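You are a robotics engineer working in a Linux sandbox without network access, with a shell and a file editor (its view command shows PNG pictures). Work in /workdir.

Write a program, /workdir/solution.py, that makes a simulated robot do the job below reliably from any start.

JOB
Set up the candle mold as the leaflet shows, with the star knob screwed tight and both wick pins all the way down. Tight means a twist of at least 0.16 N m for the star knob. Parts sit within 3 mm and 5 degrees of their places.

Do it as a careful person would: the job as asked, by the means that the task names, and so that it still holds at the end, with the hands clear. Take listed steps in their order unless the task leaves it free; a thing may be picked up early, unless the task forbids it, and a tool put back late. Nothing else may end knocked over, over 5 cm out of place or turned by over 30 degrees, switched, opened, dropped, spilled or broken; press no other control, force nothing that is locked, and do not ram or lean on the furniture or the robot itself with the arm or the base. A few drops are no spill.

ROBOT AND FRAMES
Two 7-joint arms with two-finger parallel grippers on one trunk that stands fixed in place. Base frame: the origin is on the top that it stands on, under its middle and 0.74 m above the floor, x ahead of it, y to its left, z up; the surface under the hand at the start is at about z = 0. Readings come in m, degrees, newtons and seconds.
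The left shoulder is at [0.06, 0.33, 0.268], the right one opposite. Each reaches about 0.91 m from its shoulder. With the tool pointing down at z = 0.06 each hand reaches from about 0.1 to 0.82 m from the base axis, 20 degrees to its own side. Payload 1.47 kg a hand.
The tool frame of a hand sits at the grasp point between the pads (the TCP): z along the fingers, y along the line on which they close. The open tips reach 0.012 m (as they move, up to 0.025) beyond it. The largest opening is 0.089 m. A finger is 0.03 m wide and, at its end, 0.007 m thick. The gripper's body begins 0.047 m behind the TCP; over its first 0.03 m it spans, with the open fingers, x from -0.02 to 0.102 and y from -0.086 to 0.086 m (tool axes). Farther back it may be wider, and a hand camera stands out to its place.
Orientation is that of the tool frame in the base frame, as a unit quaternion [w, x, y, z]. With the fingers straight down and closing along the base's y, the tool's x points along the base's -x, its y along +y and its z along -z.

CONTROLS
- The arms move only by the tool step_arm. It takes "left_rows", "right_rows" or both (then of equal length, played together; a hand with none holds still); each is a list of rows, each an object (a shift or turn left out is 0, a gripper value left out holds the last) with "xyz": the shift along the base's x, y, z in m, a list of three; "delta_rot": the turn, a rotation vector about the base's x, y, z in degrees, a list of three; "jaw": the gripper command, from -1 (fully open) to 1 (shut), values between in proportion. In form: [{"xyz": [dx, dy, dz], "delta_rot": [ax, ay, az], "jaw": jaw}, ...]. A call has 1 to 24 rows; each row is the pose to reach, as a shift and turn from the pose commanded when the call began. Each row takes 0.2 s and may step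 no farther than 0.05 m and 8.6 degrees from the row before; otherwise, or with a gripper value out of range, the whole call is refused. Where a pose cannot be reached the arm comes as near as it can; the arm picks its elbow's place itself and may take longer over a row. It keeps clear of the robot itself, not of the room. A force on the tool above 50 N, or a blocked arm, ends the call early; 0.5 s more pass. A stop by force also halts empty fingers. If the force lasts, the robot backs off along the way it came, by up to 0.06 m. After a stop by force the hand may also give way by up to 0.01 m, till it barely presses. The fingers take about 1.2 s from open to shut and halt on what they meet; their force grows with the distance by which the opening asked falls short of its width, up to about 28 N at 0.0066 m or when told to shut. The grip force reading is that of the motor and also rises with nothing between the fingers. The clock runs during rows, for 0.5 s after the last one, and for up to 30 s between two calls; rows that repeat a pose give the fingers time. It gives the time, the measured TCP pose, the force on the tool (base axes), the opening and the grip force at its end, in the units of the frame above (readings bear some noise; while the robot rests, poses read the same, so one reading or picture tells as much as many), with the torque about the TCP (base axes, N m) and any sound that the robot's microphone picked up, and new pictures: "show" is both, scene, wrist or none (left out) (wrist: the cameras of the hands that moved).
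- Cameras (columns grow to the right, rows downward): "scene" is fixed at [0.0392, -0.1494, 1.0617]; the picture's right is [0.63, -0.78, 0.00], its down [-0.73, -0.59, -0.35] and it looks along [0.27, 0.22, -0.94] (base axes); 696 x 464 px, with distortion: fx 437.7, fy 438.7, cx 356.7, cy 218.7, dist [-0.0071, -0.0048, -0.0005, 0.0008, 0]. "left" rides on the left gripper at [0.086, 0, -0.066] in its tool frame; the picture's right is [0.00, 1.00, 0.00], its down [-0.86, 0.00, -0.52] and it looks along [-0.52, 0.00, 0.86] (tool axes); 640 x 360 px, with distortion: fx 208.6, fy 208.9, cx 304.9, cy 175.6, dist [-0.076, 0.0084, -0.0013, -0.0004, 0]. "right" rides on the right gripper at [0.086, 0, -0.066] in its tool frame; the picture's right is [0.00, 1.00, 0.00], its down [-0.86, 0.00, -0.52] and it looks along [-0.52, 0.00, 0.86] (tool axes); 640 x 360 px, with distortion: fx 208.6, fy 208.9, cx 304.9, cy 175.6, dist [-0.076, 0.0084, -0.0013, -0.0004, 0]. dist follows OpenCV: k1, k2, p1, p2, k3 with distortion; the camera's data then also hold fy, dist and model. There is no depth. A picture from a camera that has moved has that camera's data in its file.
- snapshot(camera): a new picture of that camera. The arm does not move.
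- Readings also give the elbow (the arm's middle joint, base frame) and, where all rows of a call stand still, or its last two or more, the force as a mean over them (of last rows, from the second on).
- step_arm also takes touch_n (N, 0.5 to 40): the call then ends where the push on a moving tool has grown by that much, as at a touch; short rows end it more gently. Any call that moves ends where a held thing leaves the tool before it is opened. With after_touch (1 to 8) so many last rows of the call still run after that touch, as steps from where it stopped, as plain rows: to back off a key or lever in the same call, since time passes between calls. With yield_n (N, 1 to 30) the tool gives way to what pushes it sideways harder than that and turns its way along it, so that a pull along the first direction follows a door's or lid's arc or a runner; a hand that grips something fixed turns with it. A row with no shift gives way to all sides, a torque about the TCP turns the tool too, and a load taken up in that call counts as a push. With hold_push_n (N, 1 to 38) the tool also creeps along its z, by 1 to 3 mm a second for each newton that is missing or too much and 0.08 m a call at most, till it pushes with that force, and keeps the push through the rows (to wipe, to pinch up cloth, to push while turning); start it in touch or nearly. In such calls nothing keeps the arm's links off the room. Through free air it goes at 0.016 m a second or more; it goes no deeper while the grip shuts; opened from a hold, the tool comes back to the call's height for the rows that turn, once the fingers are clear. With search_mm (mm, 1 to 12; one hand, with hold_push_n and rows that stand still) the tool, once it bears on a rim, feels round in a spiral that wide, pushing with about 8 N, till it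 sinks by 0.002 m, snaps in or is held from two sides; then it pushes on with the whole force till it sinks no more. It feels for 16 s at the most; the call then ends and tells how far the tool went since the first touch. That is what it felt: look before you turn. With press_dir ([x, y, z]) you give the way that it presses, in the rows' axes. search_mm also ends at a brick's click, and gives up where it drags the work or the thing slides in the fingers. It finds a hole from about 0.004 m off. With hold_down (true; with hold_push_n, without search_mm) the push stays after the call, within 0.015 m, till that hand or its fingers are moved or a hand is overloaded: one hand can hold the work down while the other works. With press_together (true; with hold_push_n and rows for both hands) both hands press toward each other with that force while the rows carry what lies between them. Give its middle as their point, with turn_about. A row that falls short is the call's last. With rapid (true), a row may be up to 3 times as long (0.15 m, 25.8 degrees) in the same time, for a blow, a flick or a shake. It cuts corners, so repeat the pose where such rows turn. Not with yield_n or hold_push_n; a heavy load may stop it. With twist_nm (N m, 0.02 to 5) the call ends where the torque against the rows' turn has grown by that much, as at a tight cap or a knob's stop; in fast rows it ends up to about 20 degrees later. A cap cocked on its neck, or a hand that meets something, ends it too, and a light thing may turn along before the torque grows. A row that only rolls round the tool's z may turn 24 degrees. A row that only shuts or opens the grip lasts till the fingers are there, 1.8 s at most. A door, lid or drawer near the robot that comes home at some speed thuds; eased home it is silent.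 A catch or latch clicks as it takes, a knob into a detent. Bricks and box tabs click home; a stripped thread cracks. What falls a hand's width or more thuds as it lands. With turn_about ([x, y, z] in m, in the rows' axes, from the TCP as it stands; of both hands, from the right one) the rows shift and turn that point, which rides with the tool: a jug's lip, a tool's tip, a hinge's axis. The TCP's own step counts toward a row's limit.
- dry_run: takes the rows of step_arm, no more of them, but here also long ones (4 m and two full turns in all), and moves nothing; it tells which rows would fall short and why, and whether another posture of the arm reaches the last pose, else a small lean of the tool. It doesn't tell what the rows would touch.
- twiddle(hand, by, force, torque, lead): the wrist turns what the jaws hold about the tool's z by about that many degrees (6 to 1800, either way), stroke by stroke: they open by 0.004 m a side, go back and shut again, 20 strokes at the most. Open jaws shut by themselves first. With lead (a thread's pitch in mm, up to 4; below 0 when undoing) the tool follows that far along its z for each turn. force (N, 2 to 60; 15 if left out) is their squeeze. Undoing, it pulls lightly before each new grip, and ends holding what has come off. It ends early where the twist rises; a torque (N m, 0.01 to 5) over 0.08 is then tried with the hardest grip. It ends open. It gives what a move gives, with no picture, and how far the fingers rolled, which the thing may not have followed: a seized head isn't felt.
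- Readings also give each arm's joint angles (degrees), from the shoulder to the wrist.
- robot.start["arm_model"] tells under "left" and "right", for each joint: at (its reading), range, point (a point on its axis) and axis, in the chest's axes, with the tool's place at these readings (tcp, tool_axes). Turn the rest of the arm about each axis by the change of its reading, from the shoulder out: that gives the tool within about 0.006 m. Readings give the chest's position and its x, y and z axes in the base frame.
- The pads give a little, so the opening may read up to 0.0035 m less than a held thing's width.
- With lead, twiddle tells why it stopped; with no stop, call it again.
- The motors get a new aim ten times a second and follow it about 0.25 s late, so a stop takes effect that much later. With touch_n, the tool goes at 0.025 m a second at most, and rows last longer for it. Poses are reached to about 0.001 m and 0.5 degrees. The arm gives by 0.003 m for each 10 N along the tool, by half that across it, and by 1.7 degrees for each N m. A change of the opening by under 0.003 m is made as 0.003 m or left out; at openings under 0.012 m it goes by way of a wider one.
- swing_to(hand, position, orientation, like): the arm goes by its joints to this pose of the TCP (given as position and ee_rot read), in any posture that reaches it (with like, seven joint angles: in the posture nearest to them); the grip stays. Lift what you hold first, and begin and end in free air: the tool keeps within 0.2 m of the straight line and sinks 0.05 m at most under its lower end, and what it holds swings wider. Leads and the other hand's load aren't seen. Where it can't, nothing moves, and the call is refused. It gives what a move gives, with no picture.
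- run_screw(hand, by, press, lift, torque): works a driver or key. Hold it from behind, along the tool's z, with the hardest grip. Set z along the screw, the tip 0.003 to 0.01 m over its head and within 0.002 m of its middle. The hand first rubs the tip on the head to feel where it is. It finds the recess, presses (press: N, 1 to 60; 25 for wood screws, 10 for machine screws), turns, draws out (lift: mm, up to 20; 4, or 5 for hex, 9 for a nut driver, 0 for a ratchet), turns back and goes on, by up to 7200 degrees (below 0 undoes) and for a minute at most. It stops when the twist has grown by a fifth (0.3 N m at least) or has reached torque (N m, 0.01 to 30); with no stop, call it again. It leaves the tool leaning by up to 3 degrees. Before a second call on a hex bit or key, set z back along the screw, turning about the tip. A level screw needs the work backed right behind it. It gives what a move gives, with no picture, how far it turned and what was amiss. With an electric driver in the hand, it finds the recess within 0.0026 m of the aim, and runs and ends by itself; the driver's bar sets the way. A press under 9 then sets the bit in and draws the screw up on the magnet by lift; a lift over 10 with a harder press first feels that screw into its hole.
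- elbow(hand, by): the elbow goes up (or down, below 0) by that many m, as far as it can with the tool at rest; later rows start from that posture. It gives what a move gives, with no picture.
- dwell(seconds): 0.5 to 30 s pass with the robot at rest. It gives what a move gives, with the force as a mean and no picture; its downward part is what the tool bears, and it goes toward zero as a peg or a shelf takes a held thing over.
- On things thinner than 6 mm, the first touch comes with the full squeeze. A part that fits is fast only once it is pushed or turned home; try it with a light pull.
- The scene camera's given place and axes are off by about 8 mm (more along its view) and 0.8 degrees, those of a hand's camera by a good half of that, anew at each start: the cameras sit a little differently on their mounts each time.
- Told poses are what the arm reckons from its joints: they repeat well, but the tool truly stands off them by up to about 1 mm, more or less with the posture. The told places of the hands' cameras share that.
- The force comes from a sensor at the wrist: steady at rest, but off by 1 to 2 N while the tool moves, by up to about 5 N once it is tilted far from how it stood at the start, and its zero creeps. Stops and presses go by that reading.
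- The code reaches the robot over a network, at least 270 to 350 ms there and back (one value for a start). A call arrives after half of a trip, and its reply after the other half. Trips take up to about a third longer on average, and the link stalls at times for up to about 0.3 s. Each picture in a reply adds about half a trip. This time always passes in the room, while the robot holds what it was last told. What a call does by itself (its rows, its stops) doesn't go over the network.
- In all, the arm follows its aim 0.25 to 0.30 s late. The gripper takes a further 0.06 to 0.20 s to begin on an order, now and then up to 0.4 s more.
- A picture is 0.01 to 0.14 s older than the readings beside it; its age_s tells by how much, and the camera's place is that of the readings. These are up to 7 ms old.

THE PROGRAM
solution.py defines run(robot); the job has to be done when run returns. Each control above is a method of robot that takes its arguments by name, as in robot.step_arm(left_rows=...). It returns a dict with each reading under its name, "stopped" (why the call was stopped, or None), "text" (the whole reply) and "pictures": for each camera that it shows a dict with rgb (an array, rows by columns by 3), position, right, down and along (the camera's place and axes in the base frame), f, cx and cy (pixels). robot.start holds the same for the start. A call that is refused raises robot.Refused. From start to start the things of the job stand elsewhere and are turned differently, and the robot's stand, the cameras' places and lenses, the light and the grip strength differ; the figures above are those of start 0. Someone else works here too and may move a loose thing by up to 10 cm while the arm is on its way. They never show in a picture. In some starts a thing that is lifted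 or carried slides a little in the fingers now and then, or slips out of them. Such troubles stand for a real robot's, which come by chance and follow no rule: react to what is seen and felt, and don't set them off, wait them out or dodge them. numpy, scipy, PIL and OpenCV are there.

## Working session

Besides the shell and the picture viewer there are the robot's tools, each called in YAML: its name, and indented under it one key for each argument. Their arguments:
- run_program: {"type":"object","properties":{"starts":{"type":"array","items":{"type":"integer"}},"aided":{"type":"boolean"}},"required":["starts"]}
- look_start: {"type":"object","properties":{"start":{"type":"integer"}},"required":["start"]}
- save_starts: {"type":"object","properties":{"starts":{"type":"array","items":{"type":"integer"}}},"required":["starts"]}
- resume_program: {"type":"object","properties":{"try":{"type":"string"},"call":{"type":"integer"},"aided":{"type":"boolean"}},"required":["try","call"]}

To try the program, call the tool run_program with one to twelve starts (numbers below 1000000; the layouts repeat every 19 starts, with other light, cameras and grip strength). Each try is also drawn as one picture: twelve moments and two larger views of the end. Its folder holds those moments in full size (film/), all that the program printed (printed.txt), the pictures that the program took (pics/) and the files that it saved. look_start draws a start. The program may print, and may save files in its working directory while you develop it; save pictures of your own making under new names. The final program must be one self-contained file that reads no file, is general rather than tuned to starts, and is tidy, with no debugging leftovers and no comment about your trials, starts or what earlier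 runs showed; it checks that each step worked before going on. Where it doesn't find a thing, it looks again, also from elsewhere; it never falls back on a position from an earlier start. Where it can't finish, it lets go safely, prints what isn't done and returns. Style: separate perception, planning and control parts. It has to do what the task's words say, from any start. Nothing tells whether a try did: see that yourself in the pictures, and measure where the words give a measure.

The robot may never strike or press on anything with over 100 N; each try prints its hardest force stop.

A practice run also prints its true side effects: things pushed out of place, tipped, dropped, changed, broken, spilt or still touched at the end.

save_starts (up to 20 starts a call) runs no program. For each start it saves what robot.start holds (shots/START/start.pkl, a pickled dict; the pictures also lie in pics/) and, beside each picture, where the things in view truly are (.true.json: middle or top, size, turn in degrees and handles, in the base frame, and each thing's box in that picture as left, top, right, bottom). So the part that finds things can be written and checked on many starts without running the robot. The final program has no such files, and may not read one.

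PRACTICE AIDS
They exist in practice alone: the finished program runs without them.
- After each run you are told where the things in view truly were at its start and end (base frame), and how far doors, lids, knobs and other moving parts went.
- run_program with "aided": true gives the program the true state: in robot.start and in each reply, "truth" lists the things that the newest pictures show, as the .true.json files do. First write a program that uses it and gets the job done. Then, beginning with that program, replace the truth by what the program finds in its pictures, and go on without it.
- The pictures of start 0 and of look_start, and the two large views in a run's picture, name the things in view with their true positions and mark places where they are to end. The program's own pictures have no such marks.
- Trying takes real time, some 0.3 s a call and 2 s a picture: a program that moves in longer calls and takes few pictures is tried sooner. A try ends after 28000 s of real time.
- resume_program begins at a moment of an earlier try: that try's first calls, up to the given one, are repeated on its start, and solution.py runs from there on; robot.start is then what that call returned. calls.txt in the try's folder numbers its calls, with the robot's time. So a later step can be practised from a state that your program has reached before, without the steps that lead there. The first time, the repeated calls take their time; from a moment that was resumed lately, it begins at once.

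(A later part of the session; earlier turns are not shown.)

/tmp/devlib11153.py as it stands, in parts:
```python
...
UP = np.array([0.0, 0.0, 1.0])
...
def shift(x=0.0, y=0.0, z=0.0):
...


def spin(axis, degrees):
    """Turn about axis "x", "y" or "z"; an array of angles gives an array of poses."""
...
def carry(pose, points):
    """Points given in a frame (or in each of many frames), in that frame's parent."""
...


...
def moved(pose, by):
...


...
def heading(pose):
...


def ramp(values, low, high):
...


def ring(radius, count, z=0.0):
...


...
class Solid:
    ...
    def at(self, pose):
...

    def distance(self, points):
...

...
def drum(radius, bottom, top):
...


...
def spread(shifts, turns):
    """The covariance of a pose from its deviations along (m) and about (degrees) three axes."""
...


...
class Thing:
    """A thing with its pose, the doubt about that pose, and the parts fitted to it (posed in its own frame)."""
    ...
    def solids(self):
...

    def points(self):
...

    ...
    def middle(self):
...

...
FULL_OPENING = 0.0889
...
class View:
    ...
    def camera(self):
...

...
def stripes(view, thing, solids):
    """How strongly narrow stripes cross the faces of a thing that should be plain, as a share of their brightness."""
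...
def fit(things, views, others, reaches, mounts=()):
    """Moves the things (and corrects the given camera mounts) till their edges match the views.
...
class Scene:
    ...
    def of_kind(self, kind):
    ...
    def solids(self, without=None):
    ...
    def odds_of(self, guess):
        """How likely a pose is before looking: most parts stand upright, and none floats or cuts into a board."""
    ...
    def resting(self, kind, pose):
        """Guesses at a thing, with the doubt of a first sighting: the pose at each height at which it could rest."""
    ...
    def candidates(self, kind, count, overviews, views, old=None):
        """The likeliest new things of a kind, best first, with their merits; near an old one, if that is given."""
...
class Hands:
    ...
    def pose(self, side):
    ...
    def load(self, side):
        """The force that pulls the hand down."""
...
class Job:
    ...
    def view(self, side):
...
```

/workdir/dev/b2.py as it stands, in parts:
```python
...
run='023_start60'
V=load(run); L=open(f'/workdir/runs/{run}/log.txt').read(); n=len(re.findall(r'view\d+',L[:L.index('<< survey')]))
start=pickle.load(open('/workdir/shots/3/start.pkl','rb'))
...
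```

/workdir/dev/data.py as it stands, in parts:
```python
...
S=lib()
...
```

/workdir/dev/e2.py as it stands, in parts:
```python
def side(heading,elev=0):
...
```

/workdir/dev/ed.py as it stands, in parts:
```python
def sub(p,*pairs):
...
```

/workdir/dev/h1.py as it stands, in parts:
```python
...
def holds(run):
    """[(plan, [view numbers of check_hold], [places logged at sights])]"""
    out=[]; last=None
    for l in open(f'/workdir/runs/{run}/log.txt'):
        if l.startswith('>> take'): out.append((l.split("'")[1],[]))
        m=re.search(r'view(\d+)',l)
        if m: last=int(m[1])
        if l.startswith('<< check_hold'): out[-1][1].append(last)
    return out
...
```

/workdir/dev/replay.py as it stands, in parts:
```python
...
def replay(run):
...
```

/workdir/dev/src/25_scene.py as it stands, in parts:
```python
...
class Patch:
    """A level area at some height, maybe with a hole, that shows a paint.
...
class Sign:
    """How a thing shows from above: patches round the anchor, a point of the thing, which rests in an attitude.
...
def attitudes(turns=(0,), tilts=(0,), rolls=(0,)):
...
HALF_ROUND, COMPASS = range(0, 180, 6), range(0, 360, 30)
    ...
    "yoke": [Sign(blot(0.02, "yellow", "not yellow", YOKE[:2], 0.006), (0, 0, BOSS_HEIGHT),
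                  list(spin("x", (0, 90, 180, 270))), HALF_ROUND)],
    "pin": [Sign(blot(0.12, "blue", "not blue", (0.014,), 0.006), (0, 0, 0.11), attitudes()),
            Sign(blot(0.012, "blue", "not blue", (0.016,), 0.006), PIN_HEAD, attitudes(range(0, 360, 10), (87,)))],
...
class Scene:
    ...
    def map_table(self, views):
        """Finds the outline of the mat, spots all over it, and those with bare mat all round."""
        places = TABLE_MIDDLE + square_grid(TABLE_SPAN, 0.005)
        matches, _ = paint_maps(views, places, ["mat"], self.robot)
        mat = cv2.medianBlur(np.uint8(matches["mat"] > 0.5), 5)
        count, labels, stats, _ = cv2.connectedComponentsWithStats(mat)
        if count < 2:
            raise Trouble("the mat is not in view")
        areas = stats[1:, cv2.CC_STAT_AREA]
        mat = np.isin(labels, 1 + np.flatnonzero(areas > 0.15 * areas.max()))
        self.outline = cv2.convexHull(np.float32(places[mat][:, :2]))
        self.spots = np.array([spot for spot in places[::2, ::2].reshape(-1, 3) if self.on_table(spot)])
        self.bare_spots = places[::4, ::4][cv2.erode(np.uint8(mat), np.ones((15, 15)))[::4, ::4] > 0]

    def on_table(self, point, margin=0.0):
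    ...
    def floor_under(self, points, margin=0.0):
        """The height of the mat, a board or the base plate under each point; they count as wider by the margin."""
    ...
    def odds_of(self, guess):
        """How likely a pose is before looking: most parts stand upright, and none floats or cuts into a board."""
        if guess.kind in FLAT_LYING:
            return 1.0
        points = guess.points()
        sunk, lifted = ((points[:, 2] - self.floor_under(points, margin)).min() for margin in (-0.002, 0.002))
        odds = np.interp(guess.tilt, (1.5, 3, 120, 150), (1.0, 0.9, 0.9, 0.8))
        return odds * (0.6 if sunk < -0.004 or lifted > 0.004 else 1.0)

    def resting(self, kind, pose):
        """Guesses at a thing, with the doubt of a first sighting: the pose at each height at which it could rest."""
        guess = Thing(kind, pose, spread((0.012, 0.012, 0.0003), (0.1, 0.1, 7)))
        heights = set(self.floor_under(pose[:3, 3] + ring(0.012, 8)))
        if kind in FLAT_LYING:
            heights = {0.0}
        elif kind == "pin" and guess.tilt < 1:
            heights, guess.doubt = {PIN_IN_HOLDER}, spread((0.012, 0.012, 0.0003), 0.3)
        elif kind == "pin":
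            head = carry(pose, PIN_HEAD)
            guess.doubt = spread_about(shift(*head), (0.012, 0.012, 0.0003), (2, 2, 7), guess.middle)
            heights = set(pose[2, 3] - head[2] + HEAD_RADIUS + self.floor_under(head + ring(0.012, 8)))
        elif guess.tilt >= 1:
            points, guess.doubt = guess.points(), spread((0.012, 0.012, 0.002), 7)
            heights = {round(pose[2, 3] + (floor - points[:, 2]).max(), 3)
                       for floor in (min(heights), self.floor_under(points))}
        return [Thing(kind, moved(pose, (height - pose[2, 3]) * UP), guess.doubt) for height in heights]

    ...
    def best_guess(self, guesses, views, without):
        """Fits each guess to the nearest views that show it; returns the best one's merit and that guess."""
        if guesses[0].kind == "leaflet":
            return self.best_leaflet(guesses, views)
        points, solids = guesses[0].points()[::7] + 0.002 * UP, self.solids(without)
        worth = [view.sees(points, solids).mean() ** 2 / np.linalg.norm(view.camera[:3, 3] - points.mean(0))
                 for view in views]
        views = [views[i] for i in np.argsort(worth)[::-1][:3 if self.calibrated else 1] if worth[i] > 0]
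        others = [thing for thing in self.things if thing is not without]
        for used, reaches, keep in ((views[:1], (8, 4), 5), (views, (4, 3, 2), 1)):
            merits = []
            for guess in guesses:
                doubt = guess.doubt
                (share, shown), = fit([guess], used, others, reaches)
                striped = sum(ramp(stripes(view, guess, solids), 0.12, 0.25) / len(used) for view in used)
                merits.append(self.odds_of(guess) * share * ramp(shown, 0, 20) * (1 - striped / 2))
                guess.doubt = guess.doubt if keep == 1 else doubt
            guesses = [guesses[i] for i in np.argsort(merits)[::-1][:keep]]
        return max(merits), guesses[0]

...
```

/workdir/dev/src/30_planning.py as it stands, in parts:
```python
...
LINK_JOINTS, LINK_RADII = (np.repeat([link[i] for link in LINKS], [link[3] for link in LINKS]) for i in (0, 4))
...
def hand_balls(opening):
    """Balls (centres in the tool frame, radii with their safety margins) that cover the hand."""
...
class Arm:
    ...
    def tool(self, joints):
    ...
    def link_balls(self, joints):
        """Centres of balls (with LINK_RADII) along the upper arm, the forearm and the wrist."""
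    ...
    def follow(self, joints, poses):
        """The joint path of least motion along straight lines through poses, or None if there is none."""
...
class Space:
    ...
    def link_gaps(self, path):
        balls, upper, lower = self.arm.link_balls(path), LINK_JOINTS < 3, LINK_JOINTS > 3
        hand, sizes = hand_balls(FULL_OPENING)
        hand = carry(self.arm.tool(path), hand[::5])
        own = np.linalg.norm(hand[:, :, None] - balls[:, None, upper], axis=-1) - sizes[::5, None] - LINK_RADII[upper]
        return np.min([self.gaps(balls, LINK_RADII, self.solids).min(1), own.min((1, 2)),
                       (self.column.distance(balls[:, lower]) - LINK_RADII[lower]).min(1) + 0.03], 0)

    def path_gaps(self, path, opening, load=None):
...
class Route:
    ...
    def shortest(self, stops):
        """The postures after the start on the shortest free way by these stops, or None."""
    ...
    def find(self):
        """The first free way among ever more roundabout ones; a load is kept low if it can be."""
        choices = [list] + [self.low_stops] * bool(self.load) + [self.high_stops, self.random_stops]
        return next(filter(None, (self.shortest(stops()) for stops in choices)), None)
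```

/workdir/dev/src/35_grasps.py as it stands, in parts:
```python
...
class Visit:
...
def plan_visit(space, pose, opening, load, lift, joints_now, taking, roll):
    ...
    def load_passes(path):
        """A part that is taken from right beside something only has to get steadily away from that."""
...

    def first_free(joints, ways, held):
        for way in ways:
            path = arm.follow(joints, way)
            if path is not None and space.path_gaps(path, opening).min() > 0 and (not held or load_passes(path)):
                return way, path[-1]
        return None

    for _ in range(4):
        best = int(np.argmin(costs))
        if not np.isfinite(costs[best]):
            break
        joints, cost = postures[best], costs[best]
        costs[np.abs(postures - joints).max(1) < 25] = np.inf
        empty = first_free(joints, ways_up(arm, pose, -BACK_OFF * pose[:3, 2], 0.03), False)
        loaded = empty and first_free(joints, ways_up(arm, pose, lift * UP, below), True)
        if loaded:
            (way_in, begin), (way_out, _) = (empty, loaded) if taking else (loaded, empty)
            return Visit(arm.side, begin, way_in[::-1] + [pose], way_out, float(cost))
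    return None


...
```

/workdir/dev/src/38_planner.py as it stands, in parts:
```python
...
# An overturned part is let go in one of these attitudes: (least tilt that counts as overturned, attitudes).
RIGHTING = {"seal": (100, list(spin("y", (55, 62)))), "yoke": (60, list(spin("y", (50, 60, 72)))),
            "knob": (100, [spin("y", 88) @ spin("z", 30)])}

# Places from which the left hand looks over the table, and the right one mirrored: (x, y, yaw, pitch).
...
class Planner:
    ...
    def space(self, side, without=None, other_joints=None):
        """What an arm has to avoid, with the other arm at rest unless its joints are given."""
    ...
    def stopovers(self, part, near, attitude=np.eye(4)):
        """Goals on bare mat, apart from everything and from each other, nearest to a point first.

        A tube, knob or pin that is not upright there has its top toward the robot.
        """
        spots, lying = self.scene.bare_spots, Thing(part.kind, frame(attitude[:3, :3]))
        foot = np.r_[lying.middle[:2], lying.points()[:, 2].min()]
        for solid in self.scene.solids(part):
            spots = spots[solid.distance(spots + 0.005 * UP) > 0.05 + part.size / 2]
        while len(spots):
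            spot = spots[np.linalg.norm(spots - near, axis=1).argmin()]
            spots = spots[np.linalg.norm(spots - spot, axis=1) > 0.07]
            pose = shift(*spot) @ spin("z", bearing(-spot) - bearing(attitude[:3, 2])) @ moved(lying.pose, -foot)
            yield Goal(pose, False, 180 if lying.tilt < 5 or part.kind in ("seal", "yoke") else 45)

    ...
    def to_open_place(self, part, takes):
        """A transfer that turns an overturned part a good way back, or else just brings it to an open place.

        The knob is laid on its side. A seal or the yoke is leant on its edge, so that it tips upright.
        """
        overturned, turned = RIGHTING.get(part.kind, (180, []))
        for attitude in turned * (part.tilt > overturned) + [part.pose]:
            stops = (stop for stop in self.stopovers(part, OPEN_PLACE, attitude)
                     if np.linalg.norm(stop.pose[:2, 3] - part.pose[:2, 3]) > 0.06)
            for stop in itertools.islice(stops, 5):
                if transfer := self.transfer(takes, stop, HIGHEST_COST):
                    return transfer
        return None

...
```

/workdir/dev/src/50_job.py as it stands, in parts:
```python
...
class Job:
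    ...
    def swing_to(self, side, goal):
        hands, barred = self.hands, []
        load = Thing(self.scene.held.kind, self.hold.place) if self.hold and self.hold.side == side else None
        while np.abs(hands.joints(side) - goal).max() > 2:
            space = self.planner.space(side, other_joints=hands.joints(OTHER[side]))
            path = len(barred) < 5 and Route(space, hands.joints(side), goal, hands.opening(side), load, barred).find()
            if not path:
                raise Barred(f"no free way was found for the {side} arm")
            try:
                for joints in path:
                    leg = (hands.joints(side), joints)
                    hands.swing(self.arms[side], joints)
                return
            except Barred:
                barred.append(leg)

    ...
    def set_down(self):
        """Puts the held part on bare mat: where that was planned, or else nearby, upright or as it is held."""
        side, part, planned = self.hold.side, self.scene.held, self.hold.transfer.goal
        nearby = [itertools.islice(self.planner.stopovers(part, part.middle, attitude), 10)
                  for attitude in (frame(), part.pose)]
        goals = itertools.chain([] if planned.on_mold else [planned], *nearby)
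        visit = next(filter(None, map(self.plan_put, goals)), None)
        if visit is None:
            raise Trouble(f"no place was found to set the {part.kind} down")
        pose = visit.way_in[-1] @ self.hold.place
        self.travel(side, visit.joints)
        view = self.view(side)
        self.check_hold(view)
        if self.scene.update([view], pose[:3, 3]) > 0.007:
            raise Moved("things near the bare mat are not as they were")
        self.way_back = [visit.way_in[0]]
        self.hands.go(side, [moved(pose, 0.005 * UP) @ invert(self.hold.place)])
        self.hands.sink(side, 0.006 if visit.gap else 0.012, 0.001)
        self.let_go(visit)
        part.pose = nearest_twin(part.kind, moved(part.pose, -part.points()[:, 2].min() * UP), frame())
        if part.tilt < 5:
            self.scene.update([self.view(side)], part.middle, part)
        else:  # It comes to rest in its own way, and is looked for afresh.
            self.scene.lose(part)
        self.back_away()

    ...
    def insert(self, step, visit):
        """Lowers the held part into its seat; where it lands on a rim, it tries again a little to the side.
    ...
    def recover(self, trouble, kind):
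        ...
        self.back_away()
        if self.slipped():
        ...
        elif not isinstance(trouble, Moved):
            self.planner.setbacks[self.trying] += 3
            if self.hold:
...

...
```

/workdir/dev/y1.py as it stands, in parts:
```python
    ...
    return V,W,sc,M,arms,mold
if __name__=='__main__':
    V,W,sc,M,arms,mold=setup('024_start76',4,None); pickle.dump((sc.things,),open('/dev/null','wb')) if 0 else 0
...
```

```bash
cd /workdir/dev; export OMP_NUM_THREADS=1; cat > y4.py <<'EOF'
from y1 import *
import re
def report(run,idx):
    V,W,sc,M,n,arms=replay(run); y0=sc.of_kind('yoke')[0]; print(run,'survey tilt',round(y0.tilt)); sc.things.remove(y0)
    if idx is None:
        L=open(f'/workdir/runs/{run}/log.txt').read(); L=L[L.index("take ('yo"):]; idx=list(range(1,n+1))+[int(x) for x in re.findall(r'view(\d+)',L)[:2]]
    for i in idx:
        v=W[i-1]; c=list(S.itertools.islice(sc.candidates('yoke',1,[v],[v]),1))
        if not c: continue
        g=c[0][1]; row=[]
        base=S.shift(*g.middle[:2])@S.spin('z',S.heading(g.pose))
        for r in (0,90,180,270):
            p=base@S.spin('x',r); p=S.moved(p,-p[:3,:3]@np.array([0,0,0.009])*(1,1,0)); best=(0,0,0)
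            for h in sc.resting('yoke',p):
                S.fit([h],[v],sc.things,(8,4)); (sh,nn),=S.fit([h],[v],sc.things,(4,3,2)); best=max(best,(sh*sc.odds_of(h)/np.interp(h.tilt,(1.5,3,120,150),(1,.9,.9,.8)),S.stripes(v,h,sc.solids()),h.tilt))
            row.append('%3d: %.2f s%.2f t%3.0f'%(r,*best))
        print('  view',i,'d%.2f'%np.linalg.norm(v.camera[:3,3]-g.middle),'won %3.0f'%g.tilt,' | '.join(row),flush=True)
if __name__=='__main__':
    for a in sys.argv[1:]:
        run,_,idx=a.partition(':'); report(run,[int(x) for x in idx.split(',')] if idx else None)
EOF
(timeout 570 python3 y4.py 024_start76:37,38,40,41,42,45,46,47,50,51,52,53,54,55,56 024_start76 024_start64 > /tmp/ya.txt 2>&1 & timeout 570 python3 y4.py 024_start66 024_start73 024_start71 024_start68 > /tmp/yb.txt 2>&1; wait); cat /tmp/ya.txt /tmp/yb.txt
```

```text
024_start76 survey tilt 177
  view 37 d0.22 won   0   0: 0.91 s0.03 t  0 |  90: 0.68 s0.43 t 96 | 180: 0.87 s0.00 t177 | 270: 0.68 s0.97 t 83
  view 38 d0.15 won   0   0: 0.76 s0.05 t  0 |  90: 0.55 s0.49 t102 | 180: 0.55 s0.00 t180 | 270: 0.56 s0.60 t100
  view 40 d0.24 won  88   0: 0.51 s0.33 t  0 |  90: 0.46 s0.07 t 88 | 180: 0.55 s0.00 t175 | 270: 0.70 s0.03 t 88
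  view 41 d0.21 won 177   0: 0.28 s0.36 t  0 |  90: 0.19 s0.18 t113 | 180: 0.41 s0.00 t177 | 270: 0.42 s0.20 t 91
  view 45 d0.29 won 177   0: 0.82 s0.24 t  0 |  90: 0.60 s0.59 t 80 | 180: 0.87 s0.00 t177 | 270: 0.60 s0.25 t 93
  view 46 d0.24 won 177   0: 0.81 s0.64 t  0 |  90: 0.40 s0.92 t 85 | 180: 0.94 s0.00 t178 | 270: 0.39 s0.66 t 95
  view 47 d0.15 won 180   0: 0.59 s0.75 t  0 |  90: 0.34 s0.97 t 86 | 180: 0.85 s0.00 t180 | 270: 0.35 s0.79 t 93
  view 50 d0.24 won 179   0: 0.67 s0.67 t  0 |  90: 0.42 s0.69 t116 | 180: 0.78 s0.00 t180 | 270: 0.32 s0.59 t 98
  view 51 d0.28 won   0   0: 0.92 s0.13 t  0 |  90: 0.74 s0.51 t 96 | 180: 0.96 s0.00 t180 | 270: 0.61 s0.22 t118
  view 52 d0.24 won 180   0: 0.69 s0.64 t  0 |  90: 0.53 s0.56 t 97 | 180: 0.78 s0.00 t180 | 270: 0.49 s0.59 t116
  view 53 d0.25 won 179   0: 0.64 s0.63 t  0 |  90: 0.29 s0.65 t 97 | 180: 0.72 s0.00 t180 | 270: 0.23 s0.70 t106
  view 54 d0.24 won 179   0: 0.68 s0.72 t  0 |  90: 0.52 s0.63 t 95 | 180: 0.77 s0.00 t179 | 270: 0.32 s0.59 t 97
  view 55 d0.16 won   0   0: 0.52 s0.63 t  0 |  90: 0.77 s0.91 t 74 | 180: 0.89 s0.00 t178 | 270: 0.27 s0.62 t102
  view 56 d0.25 won 178   0: 0.81 s0.55 t  0 |  90: 0.65 s0.61 t 97 | 180: 0.83 s0.00 t178 | 270: 0.52 s0.34 t113
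024_start76 survey tilt 177
  view 1 d0.69 won   0   0: 0.97 s0.03 t  0 |  90: 0.77 s0.52 t 88 | 180: 0.75 s0.00 t177 | 270: 0.79 s0.28 t 93
  view 3 d0.47 won   0   0: 0.94 s0.08 t  0 |  90: 0.71 s0.58 t 90 | 180: 0.89 s0.00 t175 | 270: 0.71 s0.19 t 92
  view 4 d0.62 won   0   0: 0.88 s0.06 t  0 |  90: 0.50 s0.33 t 91 | 180: 0.37 s0.00 t176 | 270: 0.59 s0.14 t 95
  view 5 d0.36 won   0   0: 0.91 s0.07 t  0 |  90: 0.62 s0.07 t 95 | 180: 0.48 s0.00 t172 | 270: 0.53 s0.59 t 94
  view 6 d0.35 won   0   0: 0.95 s0.02 t  0 |  90: 0.69 s0.32 t 93 | 180: 0.42 s0.00 t176 | 270: 0.66 s0.69 t 86
  view 8 d0.34 won   0   0: 0.96 s0.04 t  0 |  90: 0.74 s0.45 t 92 | 180: 0.74 s0.00 t176 | 270: 0.67 s0.84 t 88
  view 10 d0.33 won   0   0: 0.89 s0.04 t  0 |  90: 0.74 s0.07 t103 | 180: 0.39 s0.00 t169 | 270: 0.58 s0.85 t 82
  view 37 d0.22 won   0   0: 0.91 s0.03 t  0 |  90: 0.68 s0.43 t 96 | 180: 0.87 s0.00 t177 | 270: 0.68 s0.97 t 83
  view 38 d0.15 won   0   0: 0.76 s0.05 t  0 |  90: 0.55 s0.49 t102 | 180: 0.55 s0.00 t180 | 270: 0.56 s0.60 t100
024_start64 survey tilt 0
  view 1 d0.69 won   0   0: 0.88 s0.04 t  0 |  90: 0.68 s0.46 t 88 | 180: 0.66 s0.00 t177 | 270: 0.71 s0.21 t 93
  view 3 d0.46 won   0   0: 0.85 s0.06 t  0 |  90: 0.61 s0.55 t 88 | 180: 0.84 s0.00 t175 | 270: 0.68 s0.16 t 93
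  view 4 d0.62 won   0   0: 0.76 s0.08 t  0 |  90: 0.60 s0.28 t 96 | 180: 0.55 s0.00 t176 | 270: 0.63 s0.12 t 95
  view 5 d0.37 won   0   0: 0.94 s0.05 t  0 |  90: 0.68 s0.10 t 99 | 180: 0.50 s0.00 t171 | 270: 0.57 s0.53 t 88
  view 6 d0.35 won   0   0: 0.90 s0.02 t  0 |  90: 0.69 s0.25 t 89 | 180: 0.60 s0.00 t177 | 270: 0.60 s0.66 t 91
  view 8 d0.34 won   0   0: 0.89 s0.04 t  0 |  90: 0.62 s0.35 t 92 | 180: 0.60 s0.00 t176 | 270: 0.56 s0.79 t 88
  view 10 d0.34 won   0   0: 0.82 s0.04 t  0 |  90: 0.67 s0.09 t103 | 180: 0.44 s0.00 t164 | 270: 0.53 s0.78 t 81
  view 35 d0.22 won   0   0: 0.79 s0.03 t  0 |  90: 0.59 s0.35 t 96 | 180: 0.72 s0.00 t179 | 270: 0.56 s0.91 t 83
  view 36 d0.15 won   0   0: 0.65 s0.07 t  0 |  90: 0.31 s0.33 t102 | 180: 0.51 s0.00 t180 | 270: 0.29 s0.31 t102
024_start66 survey tilt 0
  view 1 d0.53 won   0   0: 0.86 s0.05 t  0 |  90: 0.58 s0.84 t 89 | 180: 0.50 s0.00 t169 | 270: 0.67 s0.20 t101
  view 2 d0.51 won   0   0: 0.96 s0.04 t  0 |  90: 0.73 s0.26 t 94 | 180: 0.91 s0.00 t177 | 270: 0.72 s0.77 t 84
  view 3 d0.49 won   0   0: 0.92 s0.04 t  0 |  90: 0.69 s0.14 t 98 | 180: 0.53 s0.00 t173 | 270: 0.69 s0.59 t 87
  view 4 d0.51 won   0   0: 0.93 s0.06 t  0 |  90: 0.72 s0.48 t 95 | 180: 0.53 s0.00 t171 | 270: 0.78 s0.20 t 86
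  view 5 d0.32 won   0   0: 0.94 s0.02 t  0 |  90: 0.82 s0.01 t 97 | 180: 0.54 s0.00 t167 | 270: 0.66 s0.87 t 84
  view 6 d0.37 won   0   0: 0.91 s0.06 t  0 |  90: 0.59 s0.50 t 88 | 180: 0.68 s0.00 t175 | 270: 0.60 s0.18 t 96
  view 7 d0.34 won   0   0: 0.97 s0.03 t  0 |  90: 0.71 s0.74 t 85 | 180: 0.77 s0.00 t177 | 270: 0.75 s0.35 t 95
  view 8 d0.37 won   0   0: 0.90 s0.03 t  0 |  90: 0.56 s0.79 t 87 | 180: 0.69 s0.00 t170 | 270: 0.67 s0.18 t101
  view 9 d0.37 won   0   0: 0.94 s0.04 t  0 |  90: 0.76 s0.76 t 90 | 180: 0.73 s0.00 t177 | 270: 0.78 s0.35 t 90
  view 35 d0.23 won   0   0: 0.90 s0.02 t  0 |  90: 0.69 s0.42 t 99 | 180: 0.76 s0.00 t177 | 270: 0.68 s0.44 t100
  view 36 d0.15 won   0   0: 0.90 s0.02 t  0 |  90: 0.67 s0.57 t 99 | 180: 0.53 s0.00 t179 | 270: 0.66 s0.54 t101
024_start73 survey tilt 0
  view 2 d0.51 won   0   0: 0.85 s0.09 t  0 |  90: 0.71 s0.17 t 89 | 180: 0.48 s0.00 t174 | 270: 0.60 s0.40 t 94
  view 4 d0.50 won   0   0: 0.87 s0.06 t  0 |  90: 0.65 s0.56 t 86 | 180: 0.82 s0.00 t177 | 270: 0.70 s0.30 t 93
  view 5 d0.37 won   0   0: 0.91 s0.04 t  0 |  90: 0.70 s0.30 t 92 | 180: 0.65 s0.00 t177 | 270: 0.66 s0.72 t 87
  view 7 d0.35 won   0   0: 0.90 s0.03 t  0 |  90: 0.77 s0.03 t110 | 180: 0.32 s0.00 t164 | 270: 0.61 s0.76 t 86
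  view 10 d0.39 won   0   0: 0.86 s0.04 t  0 |  90: 0.59 s0.11 t 94 | 180: 0.67 s0.00 t178 | 270: 0.55 s0.37 t 88
  view 35 d0.25 won   0   0: 0.83 s0.02 t  0 |  90: 0.61 s0.24 t101 | 180: 0.74 s0.00 t179 | 270: 0.66 s0.30 t100
  view 36 d0.16 won   0   0: 0.75 s0.02 t  0 |  90: 0.57 s0.27 t102 | 180: 0.44 s0.00 t179 | 270: 0.59 s0.29 t101
024_start71 survey tilt 0
  view 1 d0.69 won   0   0: 0.97 s0.02 t  0 |  90: 0.78 s0.61 t 89 | 180: 0.77 s0.00 t177 | 270: 0.79 s0.32 t 92
  view 3 d0.47 won   0   0: 0.87 s0.04 t  0 |  90: 0.62 s0.64 t 90 | 180: 0.53 s0.00 t173 | 270: 0.66 s0.20 t 90
  view 4 d0.62 won   0   0: 0.86 s0.05 t  0 |  90: 0.60 s0.41 t 85 | 180: 0.69 s0.00 t177 | 270: 0.65 s0.21 t 96
  view 5 d0.37 won   0   0: 0.90 s0.02 t  0 |  90: 0.65 s0.02 t 94 | 180: 0.51 s0.00 t170 | 270: 0.65 s0.55 t 86
  view 6 d0.36 won   0   0: 0.90 s0.03 t  0 |  90: 0.70 s0.36 t 89 | 180: 0.64 s0.00 t177 | 270: 0.61 s0.72 t 92
  view 8 d0.35 won   0   0: 0.95 s0.03 t  0 |  90: 0.75 s0.63 t 90 | 180: 0.46 s0.00 t175 | 270: 0.68 s0.85 t 90
  view 10 d0.34 won   0   0: 0.92 s0.03 t  0 |  90: 0.46 s0.04 t109 | 180: 0.41 s0.00 t171 | 270: 0.61 s0.76 t 77
  view 35 d0.23 won   0   0: 0.91 s0.02 t  0 |  90: 0.69 s0.61 t 95 | 180: 0.88 s0.00 t177 | 270: 0.68 s0.92 t 84
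  view 36 d0.15 won   0   0: 0.76 s0.07 t  0 |  90: 0.56 s0.76 t101 | 180: 0.58 s0.00 t180 | 270: 0.55 s0.61 t100
024_start68 survey tilt 0
  view 1 d0.52 won   0   0: 0.91 s0.07 t  0 |  90: 0.58 s0.81 t 89 | 180: 0.51 s0.00 t171 | 270: 0.70 s0.15 t102
  view 2 d0.51 won   0   0: 0.88 s0.05 t  0 |  90: 0.64 s0.35 t 93 | 180: 0.87 s0.00 t177 | 270: 0.63 s0.69 t 86
  view 3 d0.49 won   0   0: 0.90 s0.06 t  0 |  90: 0.69 s0.20 t 97 | 180: 0.87 s0.00 t174 | 270: 0.64 s0.59 t 86
  view 4 d0.51 won   0   0: 0.83 s0.05 t  0 |  90: 0.61 s0.55 t 96 | 180: 0.50 s0.00 t172 | 270: 0.68 s0.28 t 85
  view 5 d0.32 won   0   0: 0.94 s0.02 t  0 |  90: 0.80 s0.02 t100 | 180: 0.53 s0.00 t168 | 270: 0.64 s0.23 t 73
  view 6 d0.38 won   0   0: 0.86 s0.04 t  0 |  90: 0.56 s0.66 t 91 | 180: 0.66 s0.00 t174 | 270: 0.59 s0.19 t 95
  view 7 d0.35 won   0   0: 0.95 s0.02 t  0 |  90: 0.68 s0.73 t 88 | 180: 0.45 s0.00 t176 | 270: 0.75 s0.41 t 91
  view 8 d0.37 won   0   0: 0.86 s0.04 t  0 |  90: 0.58 s0.78 t 85 | 180: 0.67 s0.00 t174 | 270: 0.61 s0.14 t100
  view 9 d0.36 won   0   0: 0.92 s0.05 t  0 |  90: 0.62 s0.69 t 93 | 180: 0.65 s0.00 t177 | 270: 0.71 s0.37 t 87
  view 41 d0.24 won   0   0: 0.81 s0.03 t  0 |  90: 0.62 s0.56 t 98 | 180: 0.75 s0.00 t177 | 270: 0.62 s0.57 t 98
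  view 42 d0.16 won   0   0: 0.90 s0.03 t  0 |  90: 0.70 s0.66 t100 | 180: 0.69 s0.00 t178 | 270: 0.67 s0.69 t100
```

```bash
cd /workdir/dev; export OMP_NUM_THREADS=1; cat ed.py; cat > /tmp/e.py <<'EOF'
import sys; sys.path.insert(0,'/workdir/dev')
from ed import sub
sub('src/30_planning.py',
('''        balls, upper, lower = self.arm.link_balls(path), LINK_JOINTS < 3, LINK_JOINTS > 3
        hand, sizes = hand_balls(FULL_OPENING)
        hand = carry(self.arm.tool(path), hand[::5])
        own = np.linalg.norm(hand[:, :, None] - balls[:, None, upper], axis=-1) - sizes[::5, None] - LINK_RADII[upper]
        return''','''        """The least gap of the links to anything, and of the hand and the forearm to their own upper arm."""
        balls, upper, lower = self.arm.link_balls(path), LINK_JOINTS < 3, LINK_JOINTS > 3
        hand, sizes = hand_balls(FULL_OPENING)
        ends = np.concatenate([carry(self.arm.tool(path), hand[::5]), balls[:, lower]], 1)
        sizes = np.r_[sizes[::5] + 0.035, LINK_RADII[lower] - 0.03]
        own = np.linalg.norm(ends[:, :, None] - balls[:, None, upper], axis=-1) - sizes[:, None] - LINK_RADII[upper]
        return'''),
('''        """The first free way among ever more roundabout ones; a load is kept low if it can be."""
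        choices = [list] + [self.low_stops] * bool(self.load) + [self.high_stops, self.random_stops]
        return next(filter(None, (self.shortest(stops()) for stops in choices)), None)''',
'''        """The first free way among ever more roundabout ones; a load is kept low if it can be.

        The more swings were refused, the more roundabout the first way that is tried.
        """
        choices = [list] + [self.low_stops] * bool(self.load) + [self.high_stops, self.random_stops]
        first = min(len(self.barred) * 2 // 3, len(choices) - 1)
        return next(filter(None, (self.shortest(stops()) for stops in choices[first:])), None)'''))
sub('src/35_grasps.py',
('''    def first_free(joints, ways, held):
        for way in ways:
            path = arm.follow(joints, way)
            if path is not None and space.path_gaps(path, opening).min() > 0 and (not held or load_passes(path)):
''','''    def hand_passes(path):
        """The open hand has to keep off the part itself."""
        centres, radii = hand_balls(opening)
        return all((solid.at(pose).distance(carry(arm.tool(path), centres)) > radii).all() for solid in load.solids())

    def first_free(joints, ways, passes):
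        for way in ways:
            path = arm.follow(joints, way)
            if path is not None and space.path_gaps(path, opening).min() > 0 and passes(path):
'''),
('0.03), False)','0.03), hand_passes)'),('below), True)','below), load_passes)'))
sub('src/38_planner.py',
('''"yoke": (60, list(spin("y", (50, 60, 72)))),
            "knob": (100, [spin("y", 88) @ spin("z", 30)])}
''','''"yoke": (60, [spin("y", 90)]),
            "knob": (100, [spin("y", 88) @ spin("z", 30)])}
FREE_TURN = {"seal": 180, "tube": 45, "yoke": 90, "knob": 45, "pin": 45}
'''),
('''        A tube, knob or pin that is not upright there has its top toward the robot.
''','''        A part that is not upright there has its top toward the robot, give or take its free turn.
'''),
('180 if lying.tilt < 5 or part.kind in ("seal", "yoke") else 45','180 if lying.tilt < 5 else FREE_TURN[part.kind]'),
('''        The knob is laid on its side. A seal or the yoke is leant on its edge, so that it tips upright.
''','''        The knob is laid on its side and the yoke stood on its end. A seal is leant on its edge and tips upright.
'''))
sub('src/50_job.py',
('len(barred) < 5 and','len(barred) < 8 and'),
('self.planner.setbacks[self.trying] += 3','self.planner.setbacks[self.trying] = 2 * self.planner.setbacks[self.trying] + 3'),
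('        if part.tilt < 5:\n','        if part.tilt < 5 or part.kind == "yoke":\n'))
sub('src/25_scene.py',
('''                  list(spin("x", (0, 90, 180, 270))), HALF_ROUND)],
''','''                  list(spin("x", (0, 90, 180, 270))), HALF_ROUND),
             Sign([Patch(height, "yellow", drum(0.005, -1, 1)) for height in (0.02, 0.073, 0.13)], (0, 0, 0.012),
                  attitudes(COMPASS, (90,)))],
'''),
('''        """Finds the outline of the mat, spots all over it, and those with bare mat all round."""''',
 '''        """Finds the outline of the mat, spots all over it, and those before the robot with bare mat all round."""'''),
('''        self.bare_spots = places[::4, ::4][cv2.erode(np.uint8(mat), np.ones((15, 15)))[::4, ::4] > 0]
''','''        bare = (cv2.erode(np.uint8(mat), np.ones((15, 15))) > 0) & (places[..., 0] > 0.19)
        self.bare_spots = places[::4, ::4][bare[::4, ::4]]
'''),
('''        """How likely a pose is before looking: most parts stand upright, and none floats or cuts into a board."""''',
 '''        """How likely a pose is before looking.

        Most parts stand upright, the yoke seldom lies askew, and no part floats or cuts into a board.
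        """'''),
('''        return odds * (0.6 if''','''        if guess.kind == "yoke" and np.abs(guess.pose[2, :3]).max() < np.cos(np.radians(1.2)):
            odds *= 0.8
        return odds * (0.6 if'''),
('''        elif guess.tilt >= 1:
''','''        elif kind == "yoke":
            heights = {height + pose[2, 3] - guess.points()[:, 2].min() for height in heights}
            askew = [Thing(kind, moved(pose, (max(heights) - pose[2, 3]) * UP), spread((0.012, 0.012, 0.003), 7))]
        elif guess.tilt >= 1:
'''),
('''        heights = set(self.floor_under(pose[:3, 3] + ring(0.012, 8)))
''','''        heights, askew = set(self.floor_under(pose[:3, 3] + ring(0.012, 8))), []
'''),
('guess.doubt) for height in heights]','guess.doubt) for height in heights] + askew'),
('ramp(stripes(view, guess, solids), 0.12, 0.25)','ramp(stripes(view, guess, solids), 0.08, 0.18)'))
EOF
python3 /tmp/e.py; awk 'length>120' src/*.py; sed -i 's#S.fit(\[h\],\[v\],sc.things,(8,4)); (sh,nn),=#d=h.doubt; S.fit([h],[v],sc.things,(8,4)); h.doubt=d; (sh,nn),=#' y4.py
(timeout 570 python3 y4.py 024_start76:37,38,40,41,42,45,46,47,50,51,52,53,54,55,56 024_start76 > /tmp/ya.txt 2>&1 & timeout 570 python3 y4.py 024_start66 024_start73 024_start64 > /tmp/yb.txt 2>&1; wait); cat /tmp/ya.txt /tmp/yb.txt
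```

```text
def sub(p,*pairs):
    p='/workdir/dev/'+p; s=open(p).read()
    for a,b in pairs:
        assert s.count(a)==1,(p,a,s.count(a)); s=s.replace(a,b)
    open(p,'w').write(s)
024_start76 survey tilt 180
  view 37 d0.22 won   0   0: 0.91 s0.03 t  0 |  90: 0.54 s0.42 t 96 | 180: 0.77 s0.00 t180 | 270: 0.55 s0.97 t 82
  view 38 d0.15 won   0   0: 0.77 s0.05 t  0 |  90: 0.46 s0.38 t103 | 180: 0.56 s0.00 t179 | 270: 0.46 s0.53 t101
  view 40 d0.24 won  90   0: 0.51 s0.30 t  0 |  90: 0.46 s0.09 t 90 | 180: 0.55 s0.00 t180 | 270: 0.72 s0.05 t 90
  view 41 d0.26 won  90   0: 0.26 s0.46 t  0 |  90: 0.40 s0.06 t 90 | 180: 0.30 s0.00 t180 | 270: 0.48 s0.03 t 90
  view 45 d0.29 won 180   0: 0.83 s0.24 t  0 |  90: 0.55 s0.61 t 90 | 180: 0.87 s0.00 t180 | 270: 0.60 s0.30 t 90
  view 46 d0.24 won 180   0: 0.81 s0.64 t  0 |  90: 0.53 s0.70 t 90 | 180: 0.94 s0.00 t180 | 270: 0.50 s0.82 t 90
  view 47 d0.14 won 180   0: 0.59 s0.75 t  0 |  90: 0.47 s0.95 t 90 | 180: 0.84 s0.00 t180 | 270: 0.47 s0.94 t 90
  view 50 d0.17 won  89   0: 0.07 s0.44 t  0 |  90: 0.03 s0.42 t 90 | 180: 0.10 s0.00 t179 | 270: 0.02 s0.32 t 90
  view 51 d0.28 won 180   0: 0.92 s0.13 t  0 |  90: 0.61 s0.71 t 90 | 180: 0.97 s0.00 t180 | 270: 0.67 s0.65 t 90
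  view 52 d0.17 won  90   0: 0.06 s0.49 t  0 |  90: 0.04 s0.50 t 90 | 180: 0.07 s0.00 t180 | 270: 0.04 s0.44 t 90
  view 53 d0.17 won  89   0: 0.06 s0.36 t  0 |  90: 0.02 s0.35 t 90 | 180: 0.06 s0.00 t180 | 270: 0.04 s0.51 t 90
  view 54 d0.16 won  87   0: 0.06 s0.53 t  0 |  90: 0.02 s0.45 t 90 | 180: 0.05 s0.00 t180 | 270: 0.04 s0.38 t 90
  view 55 d0.16 won   0   0: 0.52 s0.66 t  0 |  90: 0.62 s0.95 t 73 | 180: 0.86 s0.00 t180 | 270: 0.40 s0.70 t 90
  view 56 d0.25 won 180   0: 0.81 s0.55 t  0 |  90: 0.51 s0.63 t 90 | 180: 0.84 s0.00 t180 | 270: 0.48 s0.51 t 90
024_start76 survey tilt 180
  view 1 d0.69 won   0   0: 0.98 s0.03 t  0 |  90: 0.78 s0.46 t 90 | 180: 0.75 s0.00 t180 | 270: 0.76 s0.43 t 90
  view 3 d0.47 won   0   0: 0.95 s0.08 t  0 |  90: 0.68 s0.52 t 90 | 180: 0.89 s0.00 t180 | 270: 0.72 s0.21 t 90
  view 4 d0.62 won   0   0: 0.87 s0.06 t  0 |  90: 0.49 s0.35 t 90 | 180: 0.59 s0.00 t180 | 270: 0.54 s0.20 t 90
  view 5 d0.36 won   0   0: 0.91 s0.06 t  0 |  90: 0.63 s0.07 t 90 | 180: 0.73 s0.00 t180 | 270: 0.57 s0.60 t 90
  view 6 d0.35 won   0   0: 0.95 s0.02 t  0 |  90: 0.64 s0.41 t 90 | 180: 0.67 s0.00 t180 | 270: 0.62 s0.68 t 90
  view 8 d0.34 won   0   0: 0.95 s0.04 t  0 |  90: 0.72 s0.54 t 90 | 180: 0.70 s0.00 t180 | 270: 0.66 s0.83 t 90
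  view 10 d0.33 won   0   0: 0.90 s0.04 t  0 |  90: 0.63 s0.46 t 90 | 180: 0.62 s0.00 t180 | 270: 0.55 s0.74 t 90
  view 37 d0.22 won   0   0: 0.91 s0.03 t  0 |  90: 0.54 s0.42 t 96 | 180: 0.77 s0.00 t180 | 270: 0.55 s0.97 t 82
  view 38 d0.15 won   0   0: 0.77 s0.05 t  0 |  90: 0.46 s0.38 t103 | 180: 0.56 s0.00 t179 | 270: 0.46 s0.53 t101
024_start66 survey tilt 0
  view 1 d0.53 won   0   0: 0.87 s0.05 t  1 |  90: 0.59 s0.87 t 90 | 180: 0.78 s0.00 t180 | 270: 0.61 s0.33 t 90
  view 2 d0.51 won   0   0: 0.96 s0.04 t  0 |  90: 0.67 s0.43 t 90 | 180: 0.87 s0.00 t180 | 270: 0.70 s0.61 t 90
  view 3 d0.49 won   0   0: 0.92 s0.04 t  0 |  90: 0.66 s0.18 t 90 | 180: 0.86 s0.00 t180 | 270: 0.64 s0.58 t 90
  view 4 d0.51 won   0   0: 0.94 s0.06 t  0 |  90: 0.76 s0.59 t 90 | 180: 0.80 s0.00 t180 | 270: 0.74 s0.17 t 90
  view 5 d0.32 won   0   0: 0.94 s0.02 t  0 |  90: 0.75 s0.01 t 90 | 180: 0.70 s0.00 t180 | 270: 0.55 s0.78 t 90
  view 6 d0.37 won   0   0: 0.89 s0.06 t  0 |  90: 0.59 s0.52 t 90 | 180: 0.62 s0.00 t180 | 270: 0.60 s0.25 t 90
  view 7 d0.34 won   0   0: 0.97 s0.03 t  0 |  90: 0.60 s0.73 t 90 | 180: 0.73 s0.00 t180 | 270: 0.64 s0.48 t 90
  view 8 d0.37 won   0   0: 0.90 s0.03 t  0 |  90: 0.54 s0.80 t 90 | 180: 0.63 s0.00 t180 | 270: 0.59 s0.45 t 90
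  view 9 d0.37 won   0   0: 0.94 s0.04 t  0 |  90: 0.76 s0.76 t 90 | 180: 0.72 s0.00 t180 | 270: 0.79 s0.33 t 90
  view 35 d0.23 won   0   0: 0.90 s0.02 t  0 |  90: 0.57 s0.36 t 99 | 180: 0.72 s0.00 t180 | 270: 0.53 s0.40 t100
  view 36 d0.15 won   1   0: 0.90 s0.02 t  1 |  90: 0.55 s0.48 t100 | 180: 0.52 s0.00 t180 | 270: 0.54 s0.47 t102
024_start73 survey tilt 0
  view 2 d0.51 won   0   0: 0.85 s0.10 t  0 |  90: 0.63 s0.34 t 90 | 180: 0.69 s0.00 t180 | 270: 0.65 s0.47 t 90
  view 4 d0.50 won   0   0: 0.88 s0.06 t  0 |  90: 0.59 s0.43 t 90 | 180: 0.77 s0.00 t180 | 270: 0.61 s0.30 t 90
  view 5 d0.37 won   0   0: 0.90 s0.04 t  0 |  90: 0.65 s0.36 t 90 | 180: 0.68 s0.00 t180 | 270: 0.65 s0.65 t 90
  view 7 d0.35 won   0   0: 0.90 s0.03 t  0 |  90: 0.61 s0.33 t 90 | 180: 0.65 s0.00 t180 | 270: 0.59 s0.74 t 90
  view 10 d0.39 won   0   0: 0.87 s0.04 t  1 |  90: 0.59 s0.17 t 90 | 180: 0.60 s0.00 t180 | 270: 0.51 s0.38 t 90
  view 35 d0.25 won   0   0: 0.83 s0.02 t  0 |  90: 0.51 s0.20 t101 | 180: 0.70 s0.00 t180 | 270: 0.53 s0.27 t101
  view 36 d0.16 won   0   0: 0.78 s0.02 t  0 |  90: 0.48 s0.24 t102 | 180: 0.44 s0.00 t179 | 270: 0.49 s0.24 t101
024_start64 survey tilt 1
  view 1 d0.69 won   0   0: 0.88 s0.05 t  1 |  90: 0.71 s0.42 t 90 | 180: 0.66 s0.00 t180 | 270: 0.66 s0.24 t 90
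  view 3 d0.46 won   0   0: 0.85 s0.06 t  0 |  90: 0.54 s0.48 t 90 | 180: 0.74 s0.00 t180 | 270: 0.62 s0.17 t 90
  view 4 d0.62 won   0   0: 0.76 s0.09 t  0 |  90: 0.52 s0.27 t 90 | 180: 0.52 s0.00 t180 | 270: 0.58 s0.18 t 90
  view 5 d0.37 won   0   0: 0.94 s0.05 t  0 |  90: 0.58 s0.13 t 90 | 180: 0.74 s0.00 t180 | 270: 0.59 s0.57 t 90
  view 6 d0.35 won   0   0: 0.90 s0.02 t  0 |  90: 0.69 s0.23 t 89 | 180: 0.60 s0.00 t180 | 270: 0.64 s0.67 t 90
  view 8 d0.34 won   0   0: 0.89 s0.04 t  0 |  90: 0.63 s0.45 t 90 | 180: 0.62 s0.00 t180 | 270: 0.57 s0.81 t 90
  view 10 d0.34 won   0   0: 0.83 s0.04 t  0 |  90: 0.59 s0.28 t 90 | 180: 0.59 s0.00 t180 | 270: 0.49 s0.81 t 90
  view 35 d0.22 won   1   0: 0.80 s0.04 t  1 |  90: 0.46 s0.35 t 96 | 180: 0.64 s0.00 t180 | 270: 0.45 s0.90 t 83
  view 36 d0.15 won   0   0: 0.65 s0.08 t  0 |  90: 0.26 s0.25 t104 | 180: 0.51 s0.00 t180 | 270: 0.41 s0.23 t103
```

```bash
cd /workdir/dev; export OMP_NUM_THREADS=1; cat > y5.py <<'EOF'
from replay import *
run=sys.argv[1]; V,W,sc,M,n,arms=replay(run); y0=sc.of_kind('yoke')[0]; sc.things.remove(y0); print([(t.kind,t.pose[:3,3].round(3),round(S.heading(t.pose))) for t in sc.of_kind('board')])
bg=sc.best_guess; F=S.fit
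def spy(guesses,views,w):
    m,g=bg(guesses,views,w); print('  best %.2f tilt %.0f'%(m,g.tilt),g.middle.round(3),g.pose[2,:3].round(2)); return m,g
def sf(things,views,o,reaches,*a):
    r=F(things,views,o,reaches,*a); g=things[0]
    if VERB: print('     ',[W.index(v)+1 for v in views],'%.2f n%d odds %.2f'%(*r[0],sc.odds_of(g)),'str',[round(float(S.stripes(v,g,sc.solids())),2) for v in views],g.middle.round(3),g.pose[2,:3].round(2))
    return r
sc.best_guess=spy; S.fit=sf; sg=S.sightings
def ssg(*a):
    for p,m in sg(*a): print(' match %.2f'%m,p[:2,3].round(3),round(S.heading(p))); yield p,m
S.sightings=ssg
for a in sys.argv[2:]:
    VERB=a.endswith('v'); a=a.rstrip('v'); print('==',a)
    c=list(sc.candidates('yoke',1,W[:4],W[:n]) if a=='s' else sc.candidates('yoke',1,[W[int(a)-1]],[W[int(a)-1]]))
EOF
python3 y5.py 024_start76 sv 50 54 | grep -v "^      \[" | head -60;  python3 y5.py 024_start76 sv | head -24
```

```text
[('board', array([ 0.256, -0.125, -0.   ]), 90), ('board', array([ 0.26 ,  0.322, -0.   ]), 90)]
== s
 match 0.97 [0.332 0.328] 90
  best 0.52 tilt 180 [0.333 0.326 0.018] [ 0.  0. -1.]
 match 0.69 [0.332 0.284] 90
  best 0.31 tilt 180 [0.333 0.282 0.018] [ 0.  0. -1.]
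 match 0.68 [0.332 0.372] 90
  best 0.34 tilt 180 [0.333 0.368 0.018] [-0.  0. -1.]
 match 0.71 [0.34  0.256] 0
  best 0.10 tilt 90 [0.331 0.263 0.082] [-1. -0.  0.]
 match 0.65 [0.34 0.32] 0
  best 0.09 tilt 90 [0.331 0.316 0.082] [-1. -0.  0.]
 match 0.64 [0.34 0.28] 0
  best 0.09 tilt 90 [0.329 0.278 0.082] [-1. -0.  0.]
== 50
 match 0.69 [ 0.484 -0.236] 54
  best 0.62 tilt 180 [ 0.48  -0.24   0.009] [-0. -0. -1.]
 match 0.60 [ 0.512 -0.196] 54
  best 0.45 tilt 180 [ 0.508 -0.203  0.009] [-0. -0. -1.]
 match 0.41 [ 0.456 -0.272] 54
  best 0.20 tilt 180 [ 0.456 -0.272  0.009] [ 0. -0. -1.]
 match 1.00 [ 0.516 -0.188] 0
  best 0.37 tilt 89 [ 0.518 -0.189  0.073] [-1.   -0.01  0.01]
 match 0.92 [ 0.496 -0.212] 0
  best 0.29 tilt 89 [ 0.5   -0.211  0.072] [-1.   -0.02  0.02]
 match 0.18 [ 0.48  -0.232] 0
== 54
 match 0.69 [ 0.484 -0.236] 54
  best 0.62 tilt 180 [ 0.48  -0.24   0.009] [ 0. -0. -1.]
 match 0.60 [ 0.512 -0.196] 54
  best 0.47 tilt 180 [ 0.508 -0.203  0.009] [-0. -0. -1.]
 match 0.40 [ 0.456 -0.272] 54
  best 0.22 tilt 180 [ 0.453 -0.275  0.009] [ 0. -0. -1.]
 match 1.00 [ 0.516 -0.188] 0
  best 0.32 tilt 87 [ 0.516 -0.19   0.073] [-1.    0.03  0.05]
 match 0.88 [ 0.5   -0.212] 0
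  best 0.30 tilt 88 [ 0.503 -0.209  0.071] [-1.   -0.07  0.03]
 match 0.30 [ 0.484 -0.228] 0
[('board', array([ 0.256, -0.125, -0.   ]), 90), ('board', array([ 0.26 ,  0.322, -0.   ]), 90)]
== s
 match 0.97 [0.332 0.328] 90
      [8] 0.95 n96 odds 1.00 str [0.04] [0.332 0.325 0.018] [ 0. -0.  1.]
      [8] 0.96 n97 odds 0.73 str [0.04] [0.332 0.326 0.017] [ 0.   -0.05  1.  ]
      [8] 0.72 n95 odds 0.90 str [0.55] [0.333 0.327 0.019] [-0.  1. -0.]
      [8] 0.74 n94 odds 0.72 str [0.46] [0.332 0.327 0.019] [-0.01  1.   -0.03]
      [8] 0.73 n91 odds 0.80 str [0.0] [0.333 0.329 0.018] [ 0.  0. -1.]
      [8] 0.71 n54 odds 0.64 str [0.0] [0.333 0.328 0.018] [ 0.06  0.05 -1.  ]
      [8] 0.66 n95 odds 0.90 str [0.83] [0.333 0.327 0.019] [-0. -1.  0.]
      [8] 0.70 n94 odds 0.72 str [0.84] [0.333 0.326 0.019] [-0.01 -1.    0.03]
      [8, 6, 3] 0.77 n251 odds 1.00 str [0.04, 0.34, 0.26] [0.332 0.325 0.018] [ 0. -0.  1.]
      [8, 6, 3] 0.79 n253 odds 0.80 str [0.04, 0.34, 0.11] [0.332 0.323 0.02 ] [-0.   -0.03  1.  ]
      [8, 6, 3] 0.65 n238 odds 0.80 str [0.0, 0.0, 0.0] [0.333 0.326 0.018] [ 0.  0. -1.]
      [8, 6, 3] 0.70 n248 odds 0.64 str [0.0, 0.0, 0.0] [0.332 0.323 0.023] [ 0.04  0.03 -1.  ]
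      [8, 6, 3] 0.64 n236 odds 0.90 str [0.61, 0.34, 0.5] [0.332 0.327 0.019] [-0.  1. -0.]
  best 0.52 tilt 180 [0.333 0.326 0.018] [ 0.  0. -1.]
 match 0.69 [0.332 0.284] 90
      [10] 0.42 n144 odds 1.00 str [0.19] [0.332 0.282 0.018] [-0. -0.  1.]
      [10] 0.50 n117 odds 0.73 str [0.23] [0.331 0.282 0.018] [-0.01  0.05  1.  ]
      [10] 0.34 n142 odds 0.90 str [0.26] [0.332 0.286 0.019] [0. 1. 0.]
      [10] 0.38 n132 odds 0.90 str [0.3] [0.333 0.285 0.019] [ 0.01  1.   -0.01]
      [10] 0.39 n140 odds 0.80 str [0.0] [0.334 0.283 0.018] [-0.  0. -1.]
      [10] 0.35 n114 odds 0.64 str [0.0] [0.334 0.283 0.018] [-0.04  0.08 -1.  ]Exception ignored on flushing sys.stdout:
BrokenPipeError: [Errno 32] Broken pipe
```

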